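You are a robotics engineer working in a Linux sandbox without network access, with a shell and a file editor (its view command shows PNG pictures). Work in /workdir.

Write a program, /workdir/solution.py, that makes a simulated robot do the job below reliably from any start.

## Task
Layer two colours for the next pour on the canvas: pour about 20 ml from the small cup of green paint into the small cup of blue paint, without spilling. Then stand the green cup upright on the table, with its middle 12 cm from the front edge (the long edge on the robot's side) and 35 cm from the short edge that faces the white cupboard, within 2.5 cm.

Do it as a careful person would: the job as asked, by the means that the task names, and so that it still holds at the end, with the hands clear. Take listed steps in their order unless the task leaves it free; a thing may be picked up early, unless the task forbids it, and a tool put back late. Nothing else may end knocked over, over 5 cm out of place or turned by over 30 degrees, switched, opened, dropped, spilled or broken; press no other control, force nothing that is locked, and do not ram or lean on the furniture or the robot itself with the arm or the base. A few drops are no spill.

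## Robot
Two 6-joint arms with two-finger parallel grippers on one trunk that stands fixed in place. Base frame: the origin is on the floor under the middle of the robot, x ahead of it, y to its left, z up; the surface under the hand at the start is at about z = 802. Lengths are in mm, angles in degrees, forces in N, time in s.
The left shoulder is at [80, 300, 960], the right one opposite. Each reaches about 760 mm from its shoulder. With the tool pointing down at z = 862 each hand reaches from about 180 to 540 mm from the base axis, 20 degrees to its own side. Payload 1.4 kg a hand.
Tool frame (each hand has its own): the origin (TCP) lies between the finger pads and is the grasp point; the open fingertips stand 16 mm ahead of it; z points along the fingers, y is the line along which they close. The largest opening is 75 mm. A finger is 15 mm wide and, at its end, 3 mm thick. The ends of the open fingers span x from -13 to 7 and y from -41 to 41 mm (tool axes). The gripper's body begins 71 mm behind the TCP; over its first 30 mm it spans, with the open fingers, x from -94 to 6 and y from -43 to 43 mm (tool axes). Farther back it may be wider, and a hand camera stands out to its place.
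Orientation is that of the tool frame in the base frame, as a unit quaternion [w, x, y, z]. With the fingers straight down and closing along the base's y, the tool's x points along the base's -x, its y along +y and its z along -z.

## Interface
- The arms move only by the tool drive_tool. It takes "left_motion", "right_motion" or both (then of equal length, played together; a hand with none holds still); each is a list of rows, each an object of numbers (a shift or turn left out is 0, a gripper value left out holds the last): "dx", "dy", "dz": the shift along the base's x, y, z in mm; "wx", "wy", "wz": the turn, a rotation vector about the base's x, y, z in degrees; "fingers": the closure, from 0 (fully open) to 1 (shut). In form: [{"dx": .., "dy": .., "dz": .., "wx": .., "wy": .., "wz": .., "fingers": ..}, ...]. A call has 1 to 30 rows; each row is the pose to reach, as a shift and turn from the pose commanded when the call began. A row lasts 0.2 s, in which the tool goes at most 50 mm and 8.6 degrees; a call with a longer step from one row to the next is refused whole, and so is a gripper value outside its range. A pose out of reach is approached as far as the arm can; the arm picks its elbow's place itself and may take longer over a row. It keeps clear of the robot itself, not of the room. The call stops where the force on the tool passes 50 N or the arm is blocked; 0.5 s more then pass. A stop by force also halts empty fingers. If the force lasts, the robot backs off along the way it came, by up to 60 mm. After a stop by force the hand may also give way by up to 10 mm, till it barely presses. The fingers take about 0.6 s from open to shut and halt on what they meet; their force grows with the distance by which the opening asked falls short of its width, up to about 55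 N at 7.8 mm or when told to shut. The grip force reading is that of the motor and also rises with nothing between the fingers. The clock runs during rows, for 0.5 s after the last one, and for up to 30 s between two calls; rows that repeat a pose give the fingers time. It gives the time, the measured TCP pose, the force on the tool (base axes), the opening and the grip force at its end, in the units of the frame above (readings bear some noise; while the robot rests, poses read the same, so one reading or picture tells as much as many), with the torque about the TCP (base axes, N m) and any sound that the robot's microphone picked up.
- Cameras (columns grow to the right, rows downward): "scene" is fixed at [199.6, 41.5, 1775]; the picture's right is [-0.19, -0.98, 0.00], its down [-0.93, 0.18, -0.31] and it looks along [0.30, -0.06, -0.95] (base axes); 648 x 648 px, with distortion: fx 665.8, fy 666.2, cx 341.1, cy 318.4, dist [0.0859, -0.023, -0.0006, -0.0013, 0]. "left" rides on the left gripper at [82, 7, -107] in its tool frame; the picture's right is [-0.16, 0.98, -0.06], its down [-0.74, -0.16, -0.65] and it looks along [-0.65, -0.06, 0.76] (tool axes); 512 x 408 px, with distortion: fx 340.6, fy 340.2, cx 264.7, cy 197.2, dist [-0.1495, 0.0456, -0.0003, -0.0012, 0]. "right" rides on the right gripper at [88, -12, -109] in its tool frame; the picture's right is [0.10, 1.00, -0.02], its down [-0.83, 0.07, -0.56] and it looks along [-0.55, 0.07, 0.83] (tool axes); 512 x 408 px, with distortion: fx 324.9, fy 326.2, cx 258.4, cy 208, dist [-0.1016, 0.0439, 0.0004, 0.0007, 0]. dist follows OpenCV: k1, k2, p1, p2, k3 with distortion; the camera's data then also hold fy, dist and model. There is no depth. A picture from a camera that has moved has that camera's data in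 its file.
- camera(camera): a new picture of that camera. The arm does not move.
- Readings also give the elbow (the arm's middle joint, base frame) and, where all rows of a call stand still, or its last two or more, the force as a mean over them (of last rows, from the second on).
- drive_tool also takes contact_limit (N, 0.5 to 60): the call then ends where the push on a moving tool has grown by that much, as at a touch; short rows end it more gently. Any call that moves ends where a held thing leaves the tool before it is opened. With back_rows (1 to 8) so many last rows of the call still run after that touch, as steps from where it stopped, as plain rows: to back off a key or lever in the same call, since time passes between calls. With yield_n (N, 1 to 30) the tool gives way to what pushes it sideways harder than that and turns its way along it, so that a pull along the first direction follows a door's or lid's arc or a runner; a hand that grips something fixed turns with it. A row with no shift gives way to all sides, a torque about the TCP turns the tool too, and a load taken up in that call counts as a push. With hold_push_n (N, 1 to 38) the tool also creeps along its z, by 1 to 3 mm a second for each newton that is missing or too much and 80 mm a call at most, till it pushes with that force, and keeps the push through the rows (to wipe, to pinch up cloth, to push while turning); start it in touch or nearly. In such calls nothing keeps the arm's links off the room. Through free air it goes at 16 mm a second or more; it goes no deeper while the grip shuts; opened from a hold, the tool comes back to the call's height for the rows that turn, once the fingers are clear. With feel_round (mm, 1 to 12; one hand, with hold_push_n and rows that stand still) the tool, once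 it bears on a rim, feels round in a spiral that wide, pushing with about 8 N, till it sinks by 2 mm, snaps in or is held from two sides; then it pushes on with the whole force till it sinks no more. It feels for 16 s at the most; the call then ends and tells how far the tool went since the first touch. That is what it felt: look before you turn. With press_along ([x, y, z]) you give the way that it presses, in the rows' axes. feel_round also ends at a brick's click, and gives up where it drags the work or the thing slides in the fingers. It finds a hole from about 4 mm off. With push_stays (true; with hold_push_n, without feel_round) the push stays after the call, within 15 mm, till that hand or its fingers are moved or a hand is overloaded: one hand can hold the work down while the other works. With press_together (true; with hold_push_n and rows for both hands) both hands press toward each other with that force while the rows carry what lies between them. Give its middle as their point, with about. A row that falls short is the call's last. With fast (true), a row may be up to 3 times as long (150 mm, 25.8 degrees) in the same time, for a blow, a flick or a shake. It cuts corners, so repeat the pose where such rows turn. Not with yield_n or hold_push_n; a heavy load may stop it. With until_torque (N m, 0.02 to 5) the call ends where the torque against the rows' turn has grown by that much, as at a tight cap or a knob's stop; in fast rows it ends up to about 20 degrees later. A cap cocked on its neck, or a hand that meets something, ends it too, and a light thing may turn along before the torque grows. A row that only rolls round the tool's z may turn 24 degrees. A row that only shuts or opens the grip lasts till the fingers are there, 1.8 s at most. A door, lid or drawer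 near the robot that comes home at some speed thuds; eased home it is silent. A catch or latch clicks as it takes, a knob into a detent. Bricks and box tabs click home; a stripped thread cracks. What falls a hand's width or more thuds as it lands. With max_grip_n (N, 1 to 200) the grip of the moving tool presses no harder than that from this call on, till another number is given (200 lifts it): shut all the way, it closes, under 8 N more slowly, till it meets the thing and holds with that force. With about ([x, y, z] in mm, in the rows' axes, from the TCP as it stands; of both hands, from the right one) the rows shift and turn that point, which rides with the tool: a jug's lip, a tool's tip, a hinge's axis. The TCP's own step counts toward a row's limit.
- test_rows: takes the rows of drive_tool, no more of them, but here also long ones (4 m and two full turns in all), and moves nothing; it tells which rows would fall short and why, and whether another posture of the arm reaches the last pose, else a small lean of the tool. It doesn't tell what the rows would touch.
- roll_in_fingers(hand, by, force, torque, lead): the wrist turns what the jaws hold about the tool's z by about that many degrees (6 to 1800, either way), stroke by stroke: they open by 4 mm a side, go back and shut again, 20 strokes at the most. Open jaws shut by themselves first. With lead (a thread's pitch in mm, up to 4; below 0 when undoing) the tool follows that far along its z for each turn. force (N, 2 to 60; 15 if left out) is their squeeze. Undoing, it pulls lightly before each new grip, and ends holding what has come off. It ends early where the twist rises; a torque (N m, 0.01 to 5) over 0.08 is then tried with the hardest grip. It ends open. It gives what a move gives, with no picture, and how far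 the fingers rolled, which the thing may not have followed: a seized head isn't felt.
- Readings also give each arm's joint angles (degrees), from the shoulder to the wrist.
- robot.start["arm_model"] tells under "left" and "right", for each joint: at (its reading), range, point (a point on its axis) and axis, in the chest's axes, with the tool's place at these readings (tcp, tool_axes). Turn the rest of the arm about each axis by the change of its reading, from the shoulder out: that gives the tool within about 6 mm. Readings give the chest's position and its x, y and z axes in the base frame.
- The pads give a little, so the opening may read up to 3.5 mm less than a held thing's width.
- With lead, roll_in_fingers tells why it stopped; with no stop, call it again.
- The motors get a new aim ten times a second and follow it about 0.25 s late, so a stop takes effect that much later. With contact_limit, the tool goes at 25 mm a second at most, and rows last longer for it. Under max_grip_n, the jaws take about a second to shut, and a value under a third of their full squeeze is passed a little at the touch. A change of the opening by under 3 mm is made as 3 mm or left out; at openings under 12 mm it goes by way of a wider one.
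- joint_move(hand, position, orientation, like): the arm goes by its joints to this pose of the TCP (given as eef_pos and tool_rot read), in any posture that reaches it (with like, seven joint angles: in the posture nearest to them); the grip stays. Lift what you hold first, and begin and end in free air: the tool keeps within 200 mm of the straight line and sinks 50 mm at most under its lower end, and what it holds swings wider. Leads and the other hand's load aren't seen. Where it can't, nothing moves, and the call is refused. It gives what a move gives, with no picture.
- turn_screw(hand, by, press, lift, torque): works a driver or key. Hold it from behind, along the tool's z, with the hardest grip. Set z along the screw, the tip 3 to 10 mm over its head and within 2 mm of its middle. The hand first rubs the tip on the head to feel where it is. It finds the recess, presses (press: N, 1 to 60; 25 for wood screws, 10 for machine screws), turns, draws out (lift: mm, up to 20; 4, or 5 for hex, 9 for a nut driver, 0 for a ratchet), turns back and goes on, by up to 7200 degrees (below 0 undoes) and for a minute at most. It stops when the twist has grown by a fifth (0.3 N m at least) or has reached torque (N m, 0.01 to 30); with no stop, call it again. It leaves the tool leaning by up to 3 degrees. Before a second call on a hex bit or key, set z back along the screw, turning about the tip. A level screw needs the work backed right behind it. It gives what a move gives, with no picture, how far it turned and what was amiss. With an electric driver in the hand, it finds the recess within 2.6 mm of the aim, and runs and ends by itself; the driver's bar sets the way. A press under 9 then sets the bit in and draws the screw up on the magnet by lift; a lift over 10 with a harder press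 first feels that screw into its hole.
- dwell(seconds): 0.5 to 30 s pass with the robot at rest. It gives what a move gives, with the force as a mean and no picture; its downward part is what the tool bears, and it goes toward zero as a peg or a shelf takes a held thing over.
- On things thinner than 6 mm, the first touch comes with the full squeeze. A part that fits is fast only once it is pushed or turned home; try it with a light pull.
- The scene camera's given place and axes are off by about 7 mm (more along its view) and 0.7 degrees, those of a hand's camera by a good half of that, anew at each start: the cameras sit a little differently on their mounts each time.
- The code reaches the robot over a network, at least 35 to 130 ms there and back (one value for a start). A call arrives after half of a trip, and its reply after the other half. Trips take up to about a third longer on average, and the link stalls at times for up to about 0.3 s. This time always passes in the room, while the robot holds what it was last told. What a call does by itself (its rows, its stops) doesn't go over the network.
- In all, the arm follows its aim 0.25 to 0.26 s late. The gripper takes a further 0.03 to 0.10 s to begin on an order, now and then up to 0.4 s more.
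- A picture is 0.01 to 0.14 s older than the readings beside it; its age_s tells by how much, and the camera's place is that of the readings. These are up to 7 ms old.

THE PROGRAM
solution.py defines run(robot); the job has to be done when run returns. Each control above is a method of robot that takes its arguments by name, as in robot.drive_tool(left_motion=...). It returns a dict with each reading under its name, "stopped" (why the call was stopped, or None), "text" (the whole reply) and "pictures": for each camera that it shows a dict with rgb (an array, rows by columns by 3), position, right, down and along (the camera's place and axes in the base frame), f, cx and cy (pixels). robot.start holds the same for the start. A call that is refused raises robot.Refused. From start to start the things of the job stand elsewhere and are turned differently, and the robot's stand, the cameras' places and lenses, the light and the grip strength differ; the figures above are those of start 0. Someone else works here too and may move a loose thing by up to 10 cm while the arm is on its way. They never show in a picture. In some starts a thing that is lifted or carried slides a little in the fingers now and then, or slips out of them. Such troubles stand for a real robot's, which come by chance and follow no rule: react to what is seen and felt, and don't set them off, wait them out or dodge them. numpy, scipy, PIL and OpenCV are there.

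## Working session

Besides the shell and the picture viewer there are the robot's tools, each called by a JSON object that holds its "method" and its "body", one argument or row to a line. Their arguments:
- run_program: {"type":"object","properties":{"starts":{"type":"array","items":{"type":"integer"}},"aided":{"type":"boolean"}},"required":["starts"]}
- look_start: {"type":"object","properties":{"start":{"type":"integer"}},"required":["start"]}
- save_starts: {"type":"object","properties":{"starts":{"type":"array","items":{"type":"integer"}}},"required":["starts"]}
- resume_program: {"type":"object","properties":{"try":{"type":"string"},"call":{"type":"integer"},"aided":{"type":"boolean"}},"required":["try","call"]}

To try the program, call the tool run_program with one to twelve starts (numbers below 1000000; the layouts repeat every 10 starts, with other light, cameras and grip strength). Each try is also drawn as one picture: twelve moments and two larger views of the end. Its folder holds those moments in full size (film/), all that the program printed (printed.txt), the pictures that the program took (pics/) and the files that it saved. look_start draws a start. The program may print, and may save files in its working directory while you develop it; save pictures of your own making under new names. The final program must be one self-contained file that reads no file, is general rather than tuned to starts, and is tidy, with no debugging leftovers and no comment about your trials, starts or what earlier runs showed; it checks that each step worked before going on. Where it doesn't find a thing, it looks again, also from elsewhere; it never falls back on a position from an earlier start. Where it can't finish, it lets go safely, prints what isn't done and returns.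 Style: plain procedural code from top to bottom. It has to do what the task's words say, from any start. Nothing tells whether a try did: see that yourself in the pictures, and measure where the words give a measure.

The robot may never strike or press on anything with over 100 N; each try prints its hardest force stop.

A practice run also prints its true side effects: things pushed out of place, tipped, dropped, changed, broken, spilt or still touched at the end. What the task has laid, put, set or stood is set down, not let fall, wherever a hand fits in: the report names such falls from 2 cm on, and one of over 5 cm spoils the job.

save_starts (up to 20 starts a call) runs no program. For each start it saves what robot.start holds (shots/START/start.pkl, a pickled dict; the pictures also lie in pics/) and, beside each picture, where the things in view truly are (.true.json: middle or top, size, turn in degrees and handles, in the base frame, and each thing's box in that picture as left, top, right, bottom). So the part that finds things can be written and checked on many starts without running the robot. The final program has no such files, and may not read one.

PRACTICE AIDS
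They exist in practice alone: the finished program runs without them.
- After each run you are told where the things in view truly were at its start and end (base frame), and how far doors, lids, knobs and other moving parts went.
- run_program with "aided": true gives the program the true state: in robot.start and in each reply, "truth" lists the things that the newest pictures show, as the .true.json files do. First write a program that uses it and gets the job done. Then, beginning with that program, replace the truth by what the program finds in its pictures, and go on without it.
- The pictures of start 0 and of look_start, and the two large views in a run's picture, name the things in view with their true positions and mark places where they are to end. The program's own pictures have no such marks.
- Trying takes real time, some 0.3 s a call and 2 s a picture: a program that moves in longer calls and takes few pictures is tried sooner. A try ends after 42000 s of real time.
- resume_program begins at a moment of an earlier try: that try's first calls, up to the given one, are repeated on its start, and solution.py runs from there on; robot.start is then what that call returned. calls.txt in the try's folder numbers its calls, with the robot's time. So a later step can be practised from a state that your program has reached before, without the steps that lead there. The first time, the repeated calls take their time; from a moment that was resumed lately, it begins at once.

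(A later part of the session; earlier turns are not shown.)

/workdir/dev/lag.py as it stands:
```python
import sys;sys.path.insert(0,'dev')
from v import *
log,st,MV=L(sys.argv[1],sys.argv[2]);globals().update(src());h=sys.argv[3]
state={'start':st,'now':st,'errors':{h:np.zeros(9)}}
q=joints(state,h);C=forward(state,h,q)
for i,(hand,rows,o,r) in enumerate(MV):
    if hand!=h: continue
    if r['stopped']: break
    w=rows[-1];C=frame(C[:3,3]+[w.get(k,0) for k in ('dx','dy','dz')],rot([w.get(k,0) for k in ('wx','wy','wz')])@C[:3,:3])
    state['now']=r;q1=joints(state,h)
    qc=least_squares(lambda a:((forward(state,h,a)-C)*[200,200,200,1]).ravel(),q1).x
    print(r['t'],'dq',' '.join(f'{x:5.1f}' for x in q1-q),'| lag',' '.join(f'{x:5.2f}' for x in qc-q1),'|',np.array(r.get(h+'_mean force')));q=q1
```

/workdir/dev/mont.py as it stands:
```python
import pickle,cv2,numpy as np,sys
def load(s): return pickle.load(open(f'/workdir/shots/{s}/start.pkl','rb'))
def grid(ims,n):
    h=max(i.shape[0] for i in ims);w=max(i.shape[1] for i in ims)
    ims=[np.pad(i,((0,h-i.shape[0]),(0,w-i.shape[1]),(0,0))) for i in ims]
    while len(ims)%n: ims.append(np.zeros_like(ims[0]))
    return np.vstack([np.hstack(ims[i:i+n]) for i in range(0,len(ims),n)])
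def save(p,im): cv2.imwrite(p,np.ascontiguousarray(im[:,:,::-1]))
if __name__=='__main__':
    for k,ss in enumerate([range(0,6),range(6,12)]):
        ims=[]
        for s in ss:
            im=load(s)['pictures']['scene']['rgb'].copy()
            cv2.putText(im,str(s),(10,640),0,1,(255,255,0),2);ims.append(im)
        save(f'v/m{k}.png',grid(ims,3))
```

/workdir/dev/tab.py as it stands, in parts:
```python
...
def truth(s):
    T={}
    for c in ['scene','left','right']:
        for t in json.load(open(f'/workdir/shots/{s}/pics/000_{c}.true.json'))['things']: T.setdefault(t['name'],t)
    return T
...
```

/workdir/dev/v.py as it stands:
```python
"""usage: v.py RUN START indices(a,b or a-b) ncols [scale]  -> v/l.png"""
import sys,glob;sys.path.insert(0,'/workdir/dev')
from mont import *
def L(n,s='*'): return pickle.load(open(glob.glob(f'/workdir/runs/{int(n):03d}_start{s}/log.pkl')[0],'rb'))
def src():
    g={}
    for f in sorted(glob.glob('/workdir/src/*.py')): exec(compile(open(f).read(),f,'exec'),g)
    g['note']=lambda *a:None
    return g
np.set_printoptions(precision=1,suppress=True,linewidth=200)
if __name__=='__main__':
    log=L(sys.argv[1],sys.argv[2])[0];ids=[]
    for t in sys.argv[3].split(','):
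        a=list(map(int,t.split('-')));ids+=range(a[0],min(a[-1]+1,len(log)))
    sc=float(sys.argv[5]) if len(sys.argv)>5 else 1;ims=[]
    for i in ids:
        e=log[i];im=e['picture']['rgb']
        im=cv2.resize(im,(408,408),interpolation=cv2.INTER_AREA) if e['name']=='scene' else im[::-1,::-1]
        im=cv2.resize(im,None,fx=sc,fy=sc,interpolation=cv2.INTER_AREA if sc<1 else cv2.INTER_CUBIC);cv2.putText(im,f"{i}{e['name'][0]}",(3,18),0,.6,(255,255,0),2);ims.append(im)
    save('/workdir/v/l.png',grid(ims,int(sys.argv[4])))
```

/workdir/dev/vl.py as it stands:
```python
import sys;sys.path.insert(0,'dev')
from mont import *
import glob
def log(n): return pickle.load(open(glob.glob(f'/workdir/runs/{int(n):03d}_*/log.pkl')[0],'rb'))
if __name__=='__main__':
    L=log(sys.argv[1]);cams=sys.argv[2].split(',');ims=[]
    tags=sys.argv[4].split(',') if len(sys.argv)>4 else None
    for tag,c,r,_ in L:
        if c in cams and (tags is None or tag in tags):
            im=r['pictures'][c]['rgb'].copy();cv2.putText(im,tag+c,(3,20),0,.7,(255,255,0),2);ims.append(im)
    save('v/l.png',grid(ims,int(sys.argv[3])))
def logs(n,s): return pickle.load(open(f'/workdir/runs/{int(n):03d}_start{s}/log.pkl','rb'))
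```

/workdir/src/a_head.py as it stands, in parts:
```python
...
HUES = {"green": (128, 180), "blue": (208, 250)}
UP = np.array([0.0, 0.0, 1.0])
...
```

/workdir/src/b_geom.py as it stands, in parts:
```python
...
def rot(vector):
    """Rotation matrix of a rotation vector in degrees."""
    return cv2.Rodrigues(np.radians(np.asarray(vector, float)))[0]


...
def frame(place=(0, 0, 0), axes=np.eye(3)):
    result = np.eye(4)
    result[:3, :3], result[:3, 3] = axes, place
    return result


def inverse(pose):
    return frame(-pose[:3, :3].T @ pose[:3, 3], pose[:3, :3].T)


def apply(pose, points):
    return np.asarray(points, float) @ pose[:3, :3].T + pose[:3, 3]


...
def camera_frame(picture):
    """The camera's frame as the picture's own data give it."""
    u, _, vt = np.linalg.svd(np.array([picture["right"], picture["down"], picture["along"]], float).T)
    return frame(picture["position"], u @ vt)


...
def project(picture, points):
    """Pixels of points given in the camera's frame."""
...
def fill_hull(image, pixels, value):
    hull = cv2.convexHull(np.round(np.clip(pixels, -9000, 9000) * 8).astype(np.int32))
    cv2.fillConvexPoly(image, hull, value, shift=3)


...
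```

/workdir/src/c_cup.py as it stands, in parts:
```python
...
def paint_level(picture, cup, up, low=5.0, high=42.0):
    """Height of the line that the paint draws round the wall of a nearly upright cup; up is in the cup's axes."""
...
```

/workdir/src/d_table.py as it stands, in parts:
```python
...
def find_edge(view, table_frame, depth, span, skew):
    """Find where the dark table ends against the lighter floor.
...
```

View /workdir/v/l.png

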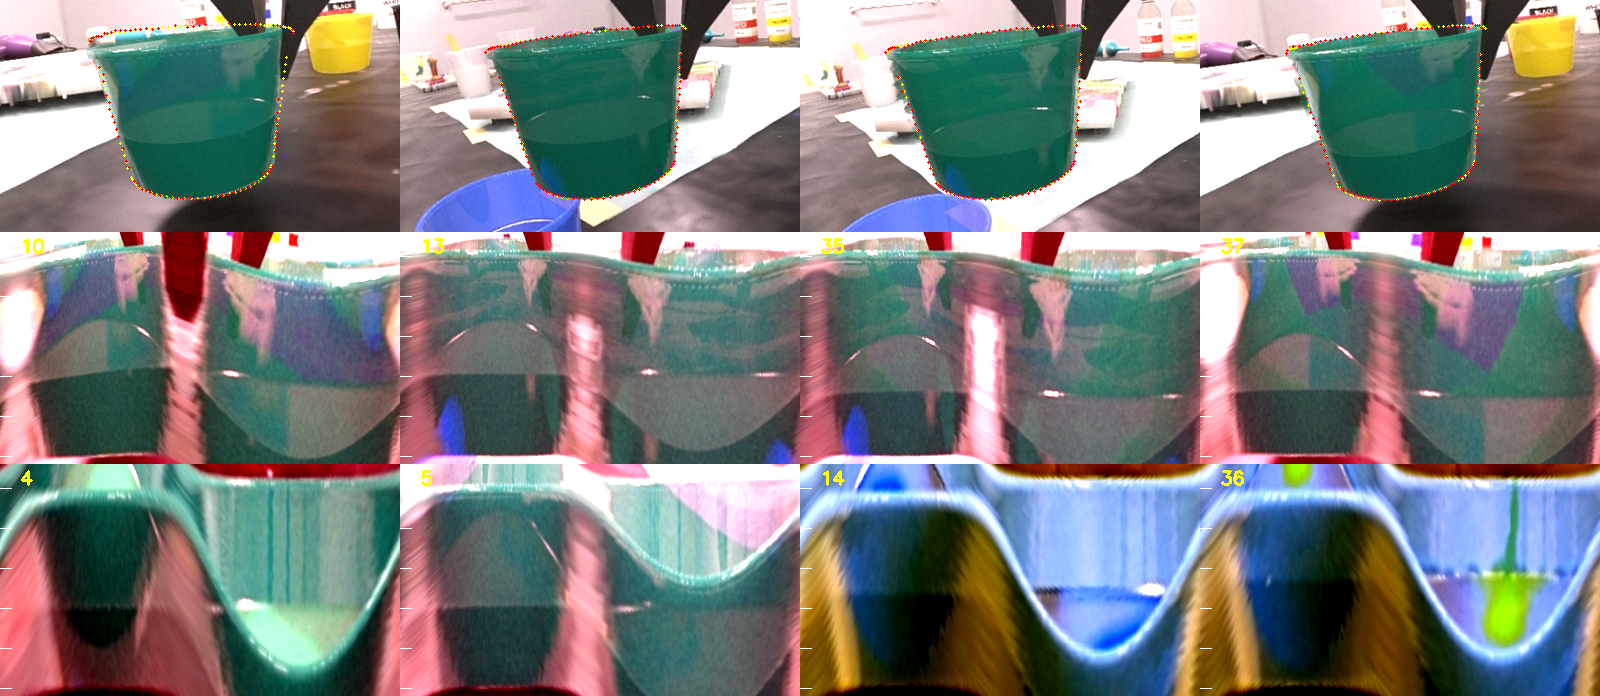

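```bash
cd /workdir && python3 dev/lag.py 6 3 right | cut -c1-110; python3 - <<'E'
import sys;sys.path.insert(0,'dev')
from v import *;from tab import *
for l in (1,4,9):
    print([ (truth(s)['green paint cup']['centre'],truth(s)['scale']['centre'][:2],truth(s)['scale']['yaw']) for s in range(l,40,10)])
st=load(0);m=st['arm_model']['right']
for k in m: print(k,np.array(m[k]).tolist())
print(list(st.keys()))
E
```

```text
13.4 dq  -0.3 -44.6  41.5 -82.8  -0.7   0.1 | lag  0.14 -0.35  0.33 -0.38  0.35  0.10 | None
17.3 dq  -6.9   3.4 -17.0  73.9  -2.6  -6.1 | lag -0.01  0.19 -0.25  0.10  0.11 -0.05 | None
20.8 dq  34.1  42.6 -43.9   1.6  -0.3  -1.4 | lag  0.18  0.58 -0.50  0.19 -0.22 -0.05 | None
23.0 dq   0.0  34.8 -49.8  11.0   4.8  11.6 | lag -0.02  0.72  1.05  0.14  0.33  0.37 | None
25.1 dq  -7.3 -12.9  41.8 -42.3  -9.1  -0.5 | lag -0.28 -0.94  0.59 -0.71 -0.57 -0.12 | None
26.3 dq  -0.4  -1.7   0.7  -1.6  -1.4  -0.1 | lag -0.11 -1.24  0.51 -0.70 -0.08 -0.12 | None
28.0 dq   0.1  -0.2   0.2  -0.6   0.1   0.1 | lag -0.21 -1.04  0.31 -0.10 -0.18 -0.22 | [ 5.8  2.4 -0.7]
29.4 dq   0.0  12.0 -21.0   8.2   0.0  -0.1 | lag -0.17  1.14 -1.78  1.10  0.04 -0.48 | None
30.6 dq   0.0   2.4  -3.8   2.3   0.1  -0.5 | lag -0.15  1.23 -0.85  0.46  0.15 -0.23 | None
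32.8 dq   0.0   2.3   3.5  -4.8   0.0   0.0 | lag -0.13 -0.06  1.19 -0.91  0.26  0.01 | None
34.0 dq   0.0  -0.5   2.9  -2.3   0.0   0.1 | lag -0.10 -0.93  0.49 -0.06  0.37  0.15 | None
35.6 dq   0.0  -0.4  -0.1   0.6   0.3   0.1 | lag -0.08 -1.38 -0.15  0.21  0.18  0.19 | None
37.8 dq  -0.1  -0.3   0.0   0.0   0.1  -0.1 | lag  0.02 -1.08 -0.15  0.21  0.08  0.29 | [ 4.8  1.8 -0.9]
43.8 dq   0.2  -0.2  -3.4   4.4   0.1   0.1 | lag -0.06 -1.62 -0.80  0.09 -0.31  0.34 | None
46.2 dq  -0.2   0.0 -17.1  13.9  -0.2   0.0 | lag  0.07  1.26 -2.41  0.70 -0.50  0.40 | None
50.9 dq   4.2 -12.4  28.3 -10.4 -12.6 -11.1 | lag  0.12 -1.10 -0.36 -0.04 -0.70 -0.24 | None
56.4 dq   8.8  -7.3  13.0 -11.0  24.3 -17.2 | lag  0.24 -1.43  0.63 -1.35  0.61 -0.47 | None
57.8 dq   0.3  -0.5   1.8  -2.5   1.8  -0.1 | lag  0.18 -1.36  0.36 -1.02  0.58  0.04 | None
60.3 dq   3.0  -1.1   2.9  -4.2   8.4  -5.5 | lag  0.32 -1.31  0.03 -0.72  0.56 -0.24 | None
61.4 dq   0.3  -0.1   0.0   0.0   0.2   0.0 | lag  0.23 -1.20 -0.30 -0.29  0.58 -0.16 | None
63.1 dq   1.3  -0.2   0.5  -1.3   3.4  -2.4 | lag  0.12 -1.15  0.06 -0.64  0.50 -0.40 | None
64.3 dq  -0.1   0.0   0.6  -0.5   0.0  -0.1 | lag  0.13 -1.12 -0.19 -0.43  0.52 -0.41 | None
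66.0 dq   1.3  -0.1   0.6  -1.6   3.4  -2.8 | lag  0.11 -1.11  0.14 -0.95  0.38 -0.49 | None
67.7 dq   1.1  -0.3   2.0  -3.6   2.6  -3.3 | lag  0.25 -0.81 -0.35 -0.38  0.89 -0.17 | None
68.8 dq   0.2   0.1  -0.1   0.4   0.7   0.1 | lag  0.23 -0.60 -0.79 -0.11  0.83  0.17 | None
70.5 dq   1.2   0.0   0.2  -1.6   2.9  -2.5 | lag  0.21 -0.28 -0.19 -1.15  0.94 -0.20 | None
71.7 dq   0.1   0.0   0.0  -1.2   0.8   0.0 | lag  0.12  0.04  0.37 -0.89  0.34 -0.45 | None
73.2 dq   0.0   0.0   1.1  -0.5  -0.1  -0.4 | lag  0.04  0.36 -0.18 -0.10 -0.16 -0.29 | None
74.4 dq  -0.1   0.3  -0.1   0.8  -0.7   0.0 | lag  0.05  0.39 -0.64 -0.12  0.04 -0.13 | None
75.7 dq   0.0   0.0  -0.8   0.3   0.0   0.0 | lag  0.06  0.42 -0.31 -0.44  0.24  0.03 | None
76.8 dq   0.0   0.0   0.1  -0.1   0.1   0.2 | lag  0.07  0.45 -0.07 -0.65  0.35 -0.02 | None
78.2 dq   0.0   0.1   0.0   0.0   0.0   0.0 | lag  0.09  0.38  0.17 -0.87  0.45 -0.06 | None
83.0 dq  -8.1   1.2  -6.8  13.2 -21.2  16.9 | lag -0.13  0.40 -0.26 -0.40  0.00  0.50 | None
84.2 dq  -0.2   0.1  -0.1   0.1  -0.4   0.4 | lag -0.20  0.44 -0.59 -0.28 -0.15  0.47 | None
89.5 dq  -8.9   5.9 -14.1  13.1 -25.8  16.2 | lag -0.23  0.66 -0.78 -0.12 -0.45  0.53 | None
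94.0 dq  -4.4  15.2 -26.9   9.2  11.4  11.5 | lag -0.06  0.71 -0.92  0.07  0.25  0.67 | None
96.4 dq   0.2  -1.0  16.0 -14.3   0.6   0.4 | lag -0.14  0.25 -0.34 -0.56  0.26  0.41 | None
97.6 dq  -0.1   0.0   0.2  -0.7   0.1   0.0 | lag -0.11 -0.09 -0.22 -0.37  0.16  0.15 | None
[([742.0, 23.0, 826.0], [673.0, -243.0], -51.0), ([742.0, 23.0, 826.0], [673.0, -243.0], -51.0), ([742.0, 23.0, 826.0], [673.0, -243.0], -51.0), ([742.0, 23.0, 826.0], [673.0, -243.0], -51.0)]
[([696.0, 99.0, 826.0], [703.0, -158.0], -65.0), ([696.0, 99.0, 826.0], [703.0, -158.0], -65.0), ([696.0, 99.0, 826.0], [703.0, -158.0], -65.0), ([696.0, 99.0, 826.0], [703.0, -158.0], -65.0)]
[([745.0, -25.0, 835.0], [664.0, -204.0], -132.0), ([745.0, -25.0, 835.0], [664.0, -204.0], -132.0), ([745.0, -25.0, 835.0], [664.0, -204.0], -132.0), ([745.0, -25.0, 835.0], [664.0, -204.0], -132.0)]
at [-0.23, 26.73, 0.0, 93.4, 59.74, 89.68, -0.26]
range [[-148.0, 173.0], [-88.0, 118.0], [0.0, 0.0], [2.0, 175.0], [-88.0, 88.0], [2.0, 178.0], [-118.0, 118.0]]
point [[60.0, -300.0, -40.9], [80.0, -300.1, 0.0], [80.0, -300.1, 0.0], [198.7, -300.5, 235.8], [440.8, -301.5, 164.7], [480.4, -301.7, 90.8], [441.0, -301.3, 55.4]]
axis [[0.0, 0.0, 1.0], [0.004, 1.0, 0.0], [0.0, 0.0, 0.0], [0.004, 1.0, 0.0], [0.004, 1.0, 0.0], [-1.0, 0.004, -0.0024], [0.0025, 0.0056, -1.0]]
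slides [False, False, False, False, False, False, False]
tcp [397.4, -300.6, -75.7]
tool_axes [[-1.0, -0.0005, -0.0025], [-0.0005, 1.0, 0.0056], [0.0025, 0.0056, -1.0]]
['stopped', 'text', 't', 'left_eef_pos', 'left_tool_rot', 'left_ft_force', 'left_torque', 'left_finger_gap', 'left_gripper_force', 'left_joint angles', 'left_elbow', 'right_eef_pos', 'right_tool_rot', 'right_ft_force', 'right_torque', 'right_finger_gap', 'right_gripper_force', 'right_joint angles', 'right_elbow', 'chest position', 'chest axes', 'pictures', 'arm_model']
```

```bash
cd /workdir && cat dev/e2.py | head -60; python3 - <<'E'
import sys;sys.path.insert(0,'dev')
from v import *;from vl import logs
ims=[cv2.resize(load(s)['pictures']['scene']['rgb'],(408,408),interpolation=cv2.INTER_AREA) for s in (2,9,11,38)]
ims=[np.pad(i,((0,0),(0,0),(0,0))) for i in ims]
for s in (0,5):
  for tag,h,r,rd in logs(3,s):
    if tag[0]=='e' and h=='right': ims.append(cv2.resize(r['pictures'][h]['rgb'][::-1,::-1],(408,325),interpolation=cv2.INTER_AREA))
save('v/l.png',grid(ims,4))
E
```

```text
def run(robot):
    S['r']=st=robot.start
    B=np.array(thing(st,'blue paint cup')['centre']);G=np.array(thing(st,'green paint cup')['centre']);z0=B[2]-26
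    rng=np.random.default_rng(int(G[0]))
    for h,sg in [('left',1),('right',-1)]:
        go(robot,h,[400,300*sg,960],tool(0,70),fix=0)
        go(robot,h,[520,300*sg,1080],tool(0,10),fix=0);snap(robot,'tips',h)
        go(robot,h,[520,300*sg,1080],tool(0,10),f=.55,fix=0);snap(robot,'tips2',h)
        n=0
        while n<22:
            C=B if n%2 else G
            az0=np.degrees(np.arctan2(C[1]-300*sg,C[0]-60));az=az0+rng.uniform(-35,35);pit=rng.uniform(35,80)
            R=rot(rot([0,0,az])[:,0]*rng.uniform(-60,60))@tool(az,pit)
            look=R@rot([0,rng.uniform(-42,-20),0])@[0,0,1]
            cam=C-look*rng.uniform(190,330);p=cam-R@[84,0,-106]
            if min(cam[2],p[2]-40*abs(R[2,1]))<z0+110 or p[0]>700 or abs(p[1])>260 or p[1]*sg<-120: continue
            q,e=ik(st,h,p,R)
            if e>.5 or abs(q[4])>78 or q[3]<25 or abs(q[6])>105: continue
            go(robot,h,(pose(S['r'],h)[0]+p)/2+[0,0,25],rot(rotvec(R@pose(S['r'],h)[1].T)/2)@pose(S['r'],h)[1],f=0,fix=0)
            go(robot,h,p,R,f'{h}{n}',f=0,fix=0);snap(robot,f'c{n}',h);n+=1
        go(robot,h,[400,300*sg,1000],tool(0,70),fix=0)
    for i,(p,R) in enumerate([([400,-350,1050],tool(0,75)),([300,-350,1000],tool(0,90)),([350,-350,1000],tool(-90,85)),([330,-480,1000],tool(70,85))]):
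        go(robot,'right',p,R,f'e{i}',fix=0);snap(robot,f'e{i}','right','scene')
    dump()
```

View /workdir/v/l.png

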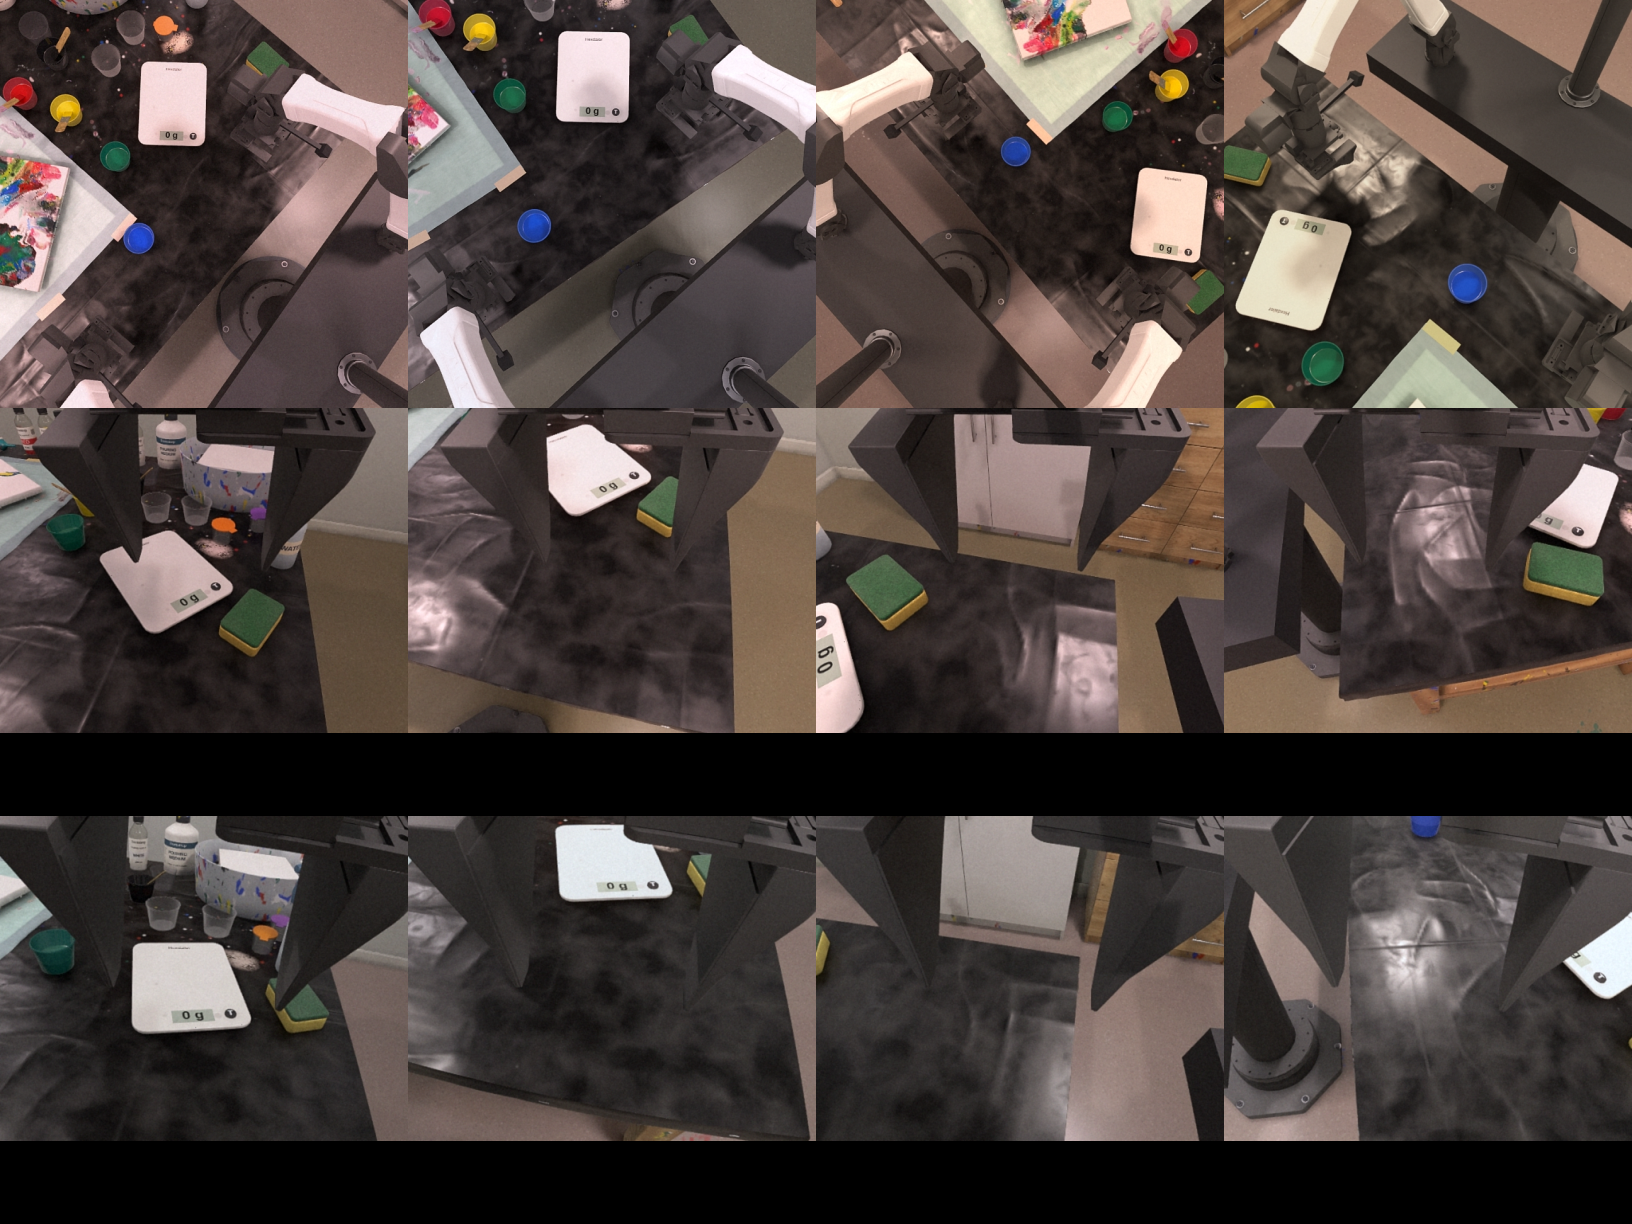

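```bash
cd /workdir && python3 - <<'E'
import sys;sys.path.insert(0,'dev')
from v import *;from tab import *
globals().update(src())
A=[];b=[]
for s in (2,9,11,22,27,34):
    p=load(s)['pictures']['scene'];C=camera_frame(p);e=find_edge((p,C,np.ones((648,648),np.float32)),frame([310,0,802],rot([0,0,180])),150,(-400,400),14)
    x=e[:,0].mean();k=(C[0,3]-x)/(C[2,3]-802);print(s,C[:3,3],x,k);A.append([1,-k]);b.append(x)
print(np.linalg.lstsq(np.array(A),b,rcond=None)[0])
print(np.array([load(s)['pictures']['scene']['position'] for s in range(40)]).T)
ims=[]
for s in (0,2,9,11,38,3,4,5):
    p=load(s)['pictures']['scene'];C=camera_frame(p);im=p['rgb'].copy();m=np.zeros((648,648),np.uint8)
    fill_hull(m,project(p,apply(inverse(C),[(x,y,z) for x in (-80,145) for y in (-430,430) for z in (820,895)])),255);im[cv2.Canny(m,1,1)>0]=(0,255,255);ims.append(cv2.resize(im,(400,400),interpolation=cv2.INTER_AREA))
save('v/l.png',grid(ims,4))
E
```

```text
2 [ 390.7   12.6 1806.6] 159.66122035518543 0.22998086765360798
9 [ 333.5   47.1 1800.5] 159.1875945026967 0.17457426689764977
11 [ 376.1  -18.5 1795.3] 155.5183917909149 0.22206947368275962
22 [ 354.6   86.1 1798.4] 163.50205855811004 0.1917883796084805
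27 [ 271.8  -10.9 1789.3] 165.2386600236705 0.10793207735878611
34 [ 475.2  234.8 1766.9] 156.76179272414782 0.33002197872924877
[167.9  37.8]
[[ 199.6  228.6  390.7  228.4  247.   293.9  497.1  303.2   99.2  333.5  351.8  376.1  371.8  234.8  420.5  182.2  269.9  300.   282.4  534.3  474.7  423.   354.6  257.2  276.1  312.4  182.2  271.8
   248.3  315.6  171.1  530.5  236.4  176.6  475.2  320.6  263.1  392.6  675.8  193.9]
 [  41.5 -154.7   12.6  133.6   71.9  -12.9  166.8 -114.2   40.9   47.1  144.6  -18.5   87.8  159.4 -293.3 -135.7  167.3 -164.2  -40.5  116.4  244.9 -145.4   86.1  -81.4   50.2   74.1   62.5  -10.9
  -218.2  -53.6   91.8 -251.7  127.    42.4  234.8   62.6 -168.2  -32.7  179.6    0.7]
 [1775.  1745.5 1806.6 1739.4 1763.5 1789.4 1778.4 1789.3 2113.8 1800.5 1797.1 1795.3 1799.  1738.4 1741.3 1744.7 1763.6 1779.3 1800.1 1808.5 1777.4 1787.7 1798.4 1759.5 2129.9 1790.2 1750.3 1789.3
  1763.1 1799.7 1760.9 1761.2 1764.8 1735.6 1766.9 1791.7 1758.2 1807.1 1762.  1762.3]]
```

View /workdir/v/l.png

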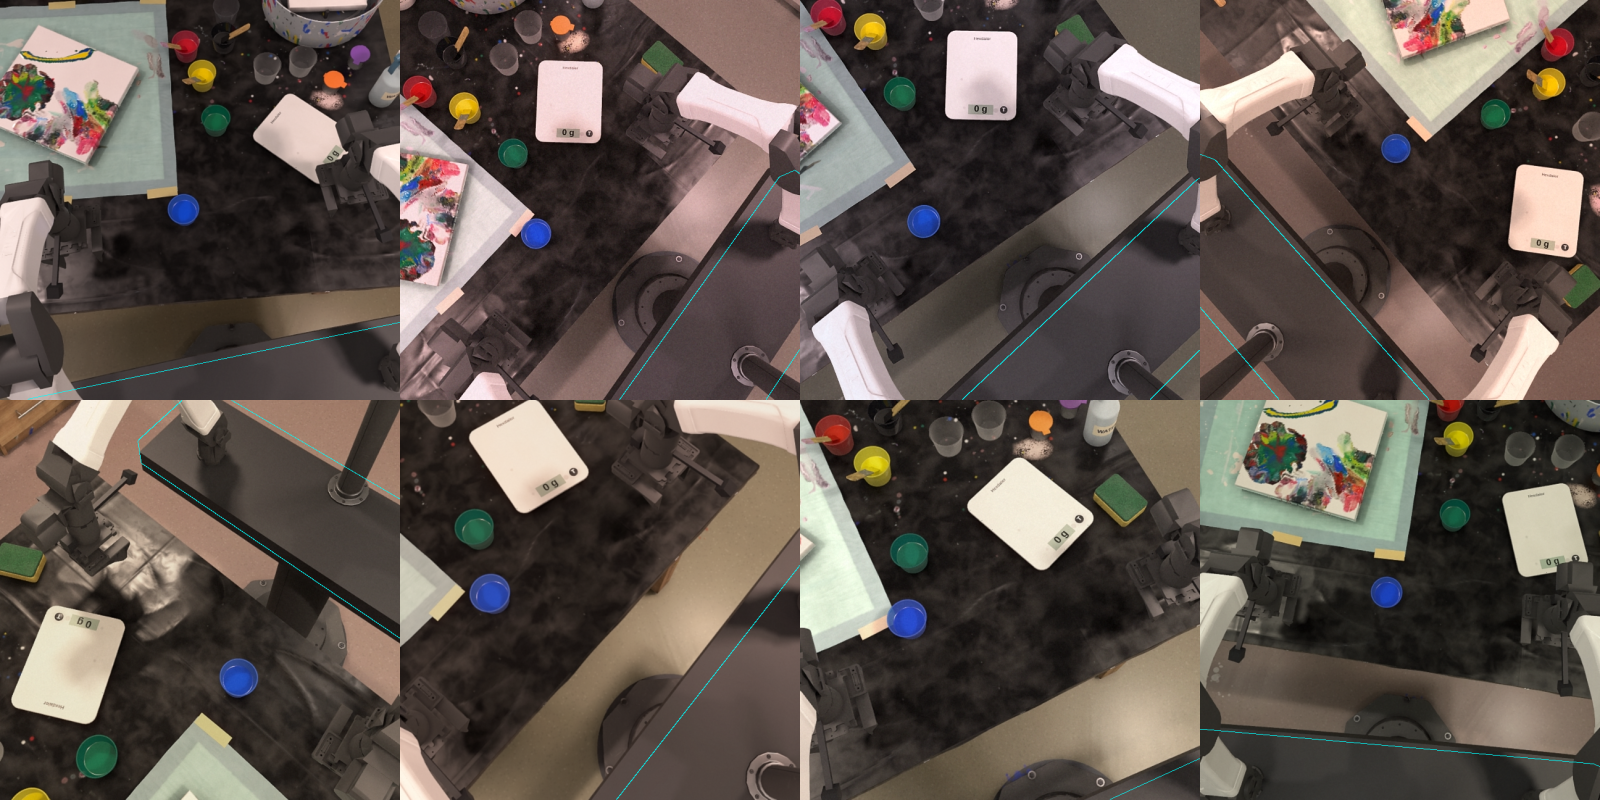

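```bash
cd /workdir && python3 dev/t1.py && python3 - <<'E'
import sys;sys.path.insert(0,'dev')
from v import *
globals().update(src())
O=pickle.load(open('dev/obs.pkl','rb'))
for s in (0,1,4,5):
  for c in HUES:
    R=[]
    for o in O:
        if o['s']==s and o['col']==c and o['fit']['whole']>.8:
            e=inverse(o['fit']['cup'])[:3,3];l=paint_level(o['p'],o['fit']['cup'],UP)
            R.append((round(np.degrees(np.arctan2(e[2]-25,np.hypot(e[0],e[1])))),l))
    print(s,c,' '.join(f'{a}:{b:.1f}' if b else f'{a}:-' for a,b in sorted(R,key=lambda x:x[0])))
E
```

```text
0 63 3.2044360637664795
1 63 3.198988914489746
4 82 4.052861213684082
5 58 2.831385850906372
[0.82142857 0.92857143 0.97321429 0.99107143]
0 green 18:20.8 19:19.5 19:20.1 20:20.1 20:20.6 20:20.4 21:20.2 21:20.2 22:20.5 22:19.0 22:20.1 23:20.2 23:20.0 23:20.1 24:17.9 24:20.1 24:20.1 24:19.4 25:19.4 25:19.1 26:20.5 27:19.4 27:20.0 27:19.2 28:19.2 28:19.9 29:19.0 30:19.4 30:19.2 32:19.9 32:20.0 32:20.2
0 blue 23:23.1 23:25.2 24:23.9 26:24.4 28:24.9 29:24.1 30:24.8 31:24.4 32:24.5 33:24.6 36:23.2 37:24.2 38:23.6 39:23.6 39:24.6 40:24.0 41:23.6 42:25.0 43:24.1 46:24.2 49:24.6 51:24.8
1 green 16:22.9 17:22.0 17:22.2 19:22.8 20:21.9 20:23.9 22:22.0 22:22.0 22:- 22:23.4 22:22.2 22:22.8 22:21.4 23:22.9 23:21.8 24:22.4 24:22.6 24:22.8 24:23.4 24:23.2 24:21.6 24:22.9 25:23.0 26:21.9 26:21.5 26:23.0 26:21.6 27:23.2 28:23.8 28:23.4 28:- 29:22.6 29:23.1 31:22.0 32:22.5
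1 blue 23:25.1 28:24.2 30:24.8 31:23.8 31:23.6 33:23.4 34:24.5 36:23.8 36:24.1 37:24.8 38:23.4 38:24.0 39:24.4 39:24.2 41:24.0 41:24.5 42:24.8 42:24.5 45:24.9 51:25.0 53:24.8 55:24.9
4 green 19:19.6 19:23.4 19:23.8 21:23.4 21:23.1 22:22.6 22:23.8 25:22.0 25:22.1 25:22.4 26:20.8 26:21.5 26:23.1 26:22.6 27:23.4 29:23.4 29:23.5 29:23.5 29:23.1 33:23.2 33:23.6 35:22.5 35:22.5 36:22.6
4 blue 19:24.1 20:25.0 21:23.8 23:24.8 23:24.0 24:24.4 24:24.8 26:23.1 26:24.1 27:23.8 29:23.9 31:24.0 31:24.4 32:24.6 33:24.1 35:23.1 37:24.6 37:23.6 38:24.2 39:24.6 44:24.4 49:24.6 51:25.0 52:24.9 57:25.0
5 green 15:21.2 17:21.6 18:21.4 18:21.2 20:21.5 21:21.9 21:21.6 21:21.5 21:21.8 22:19.4 22:21.5 22:21.5 23:20.8 23:22.1 25:21.8 25:22.5 25:21.0 26:20.9 26:20.8 26:20.2 26:21.5 27:20.9 28:20.5 28:20.6 28:20.5 30:21.2 31:21.1 35:21.6 36:21.9 41:21.9
5 blue 24:23.2 27:25.6 27:24.8 29:24.9 29:24.8 30:24.4 31:23.4 32:24.6 33:24.1 33:24.5 36:24.6 37:24.2 37:24.5 38:23.5 39:24.4 40:24.8 41:24.4 41:24.6 42:24.5 42:24.1 44:24.9 53:25.0
```

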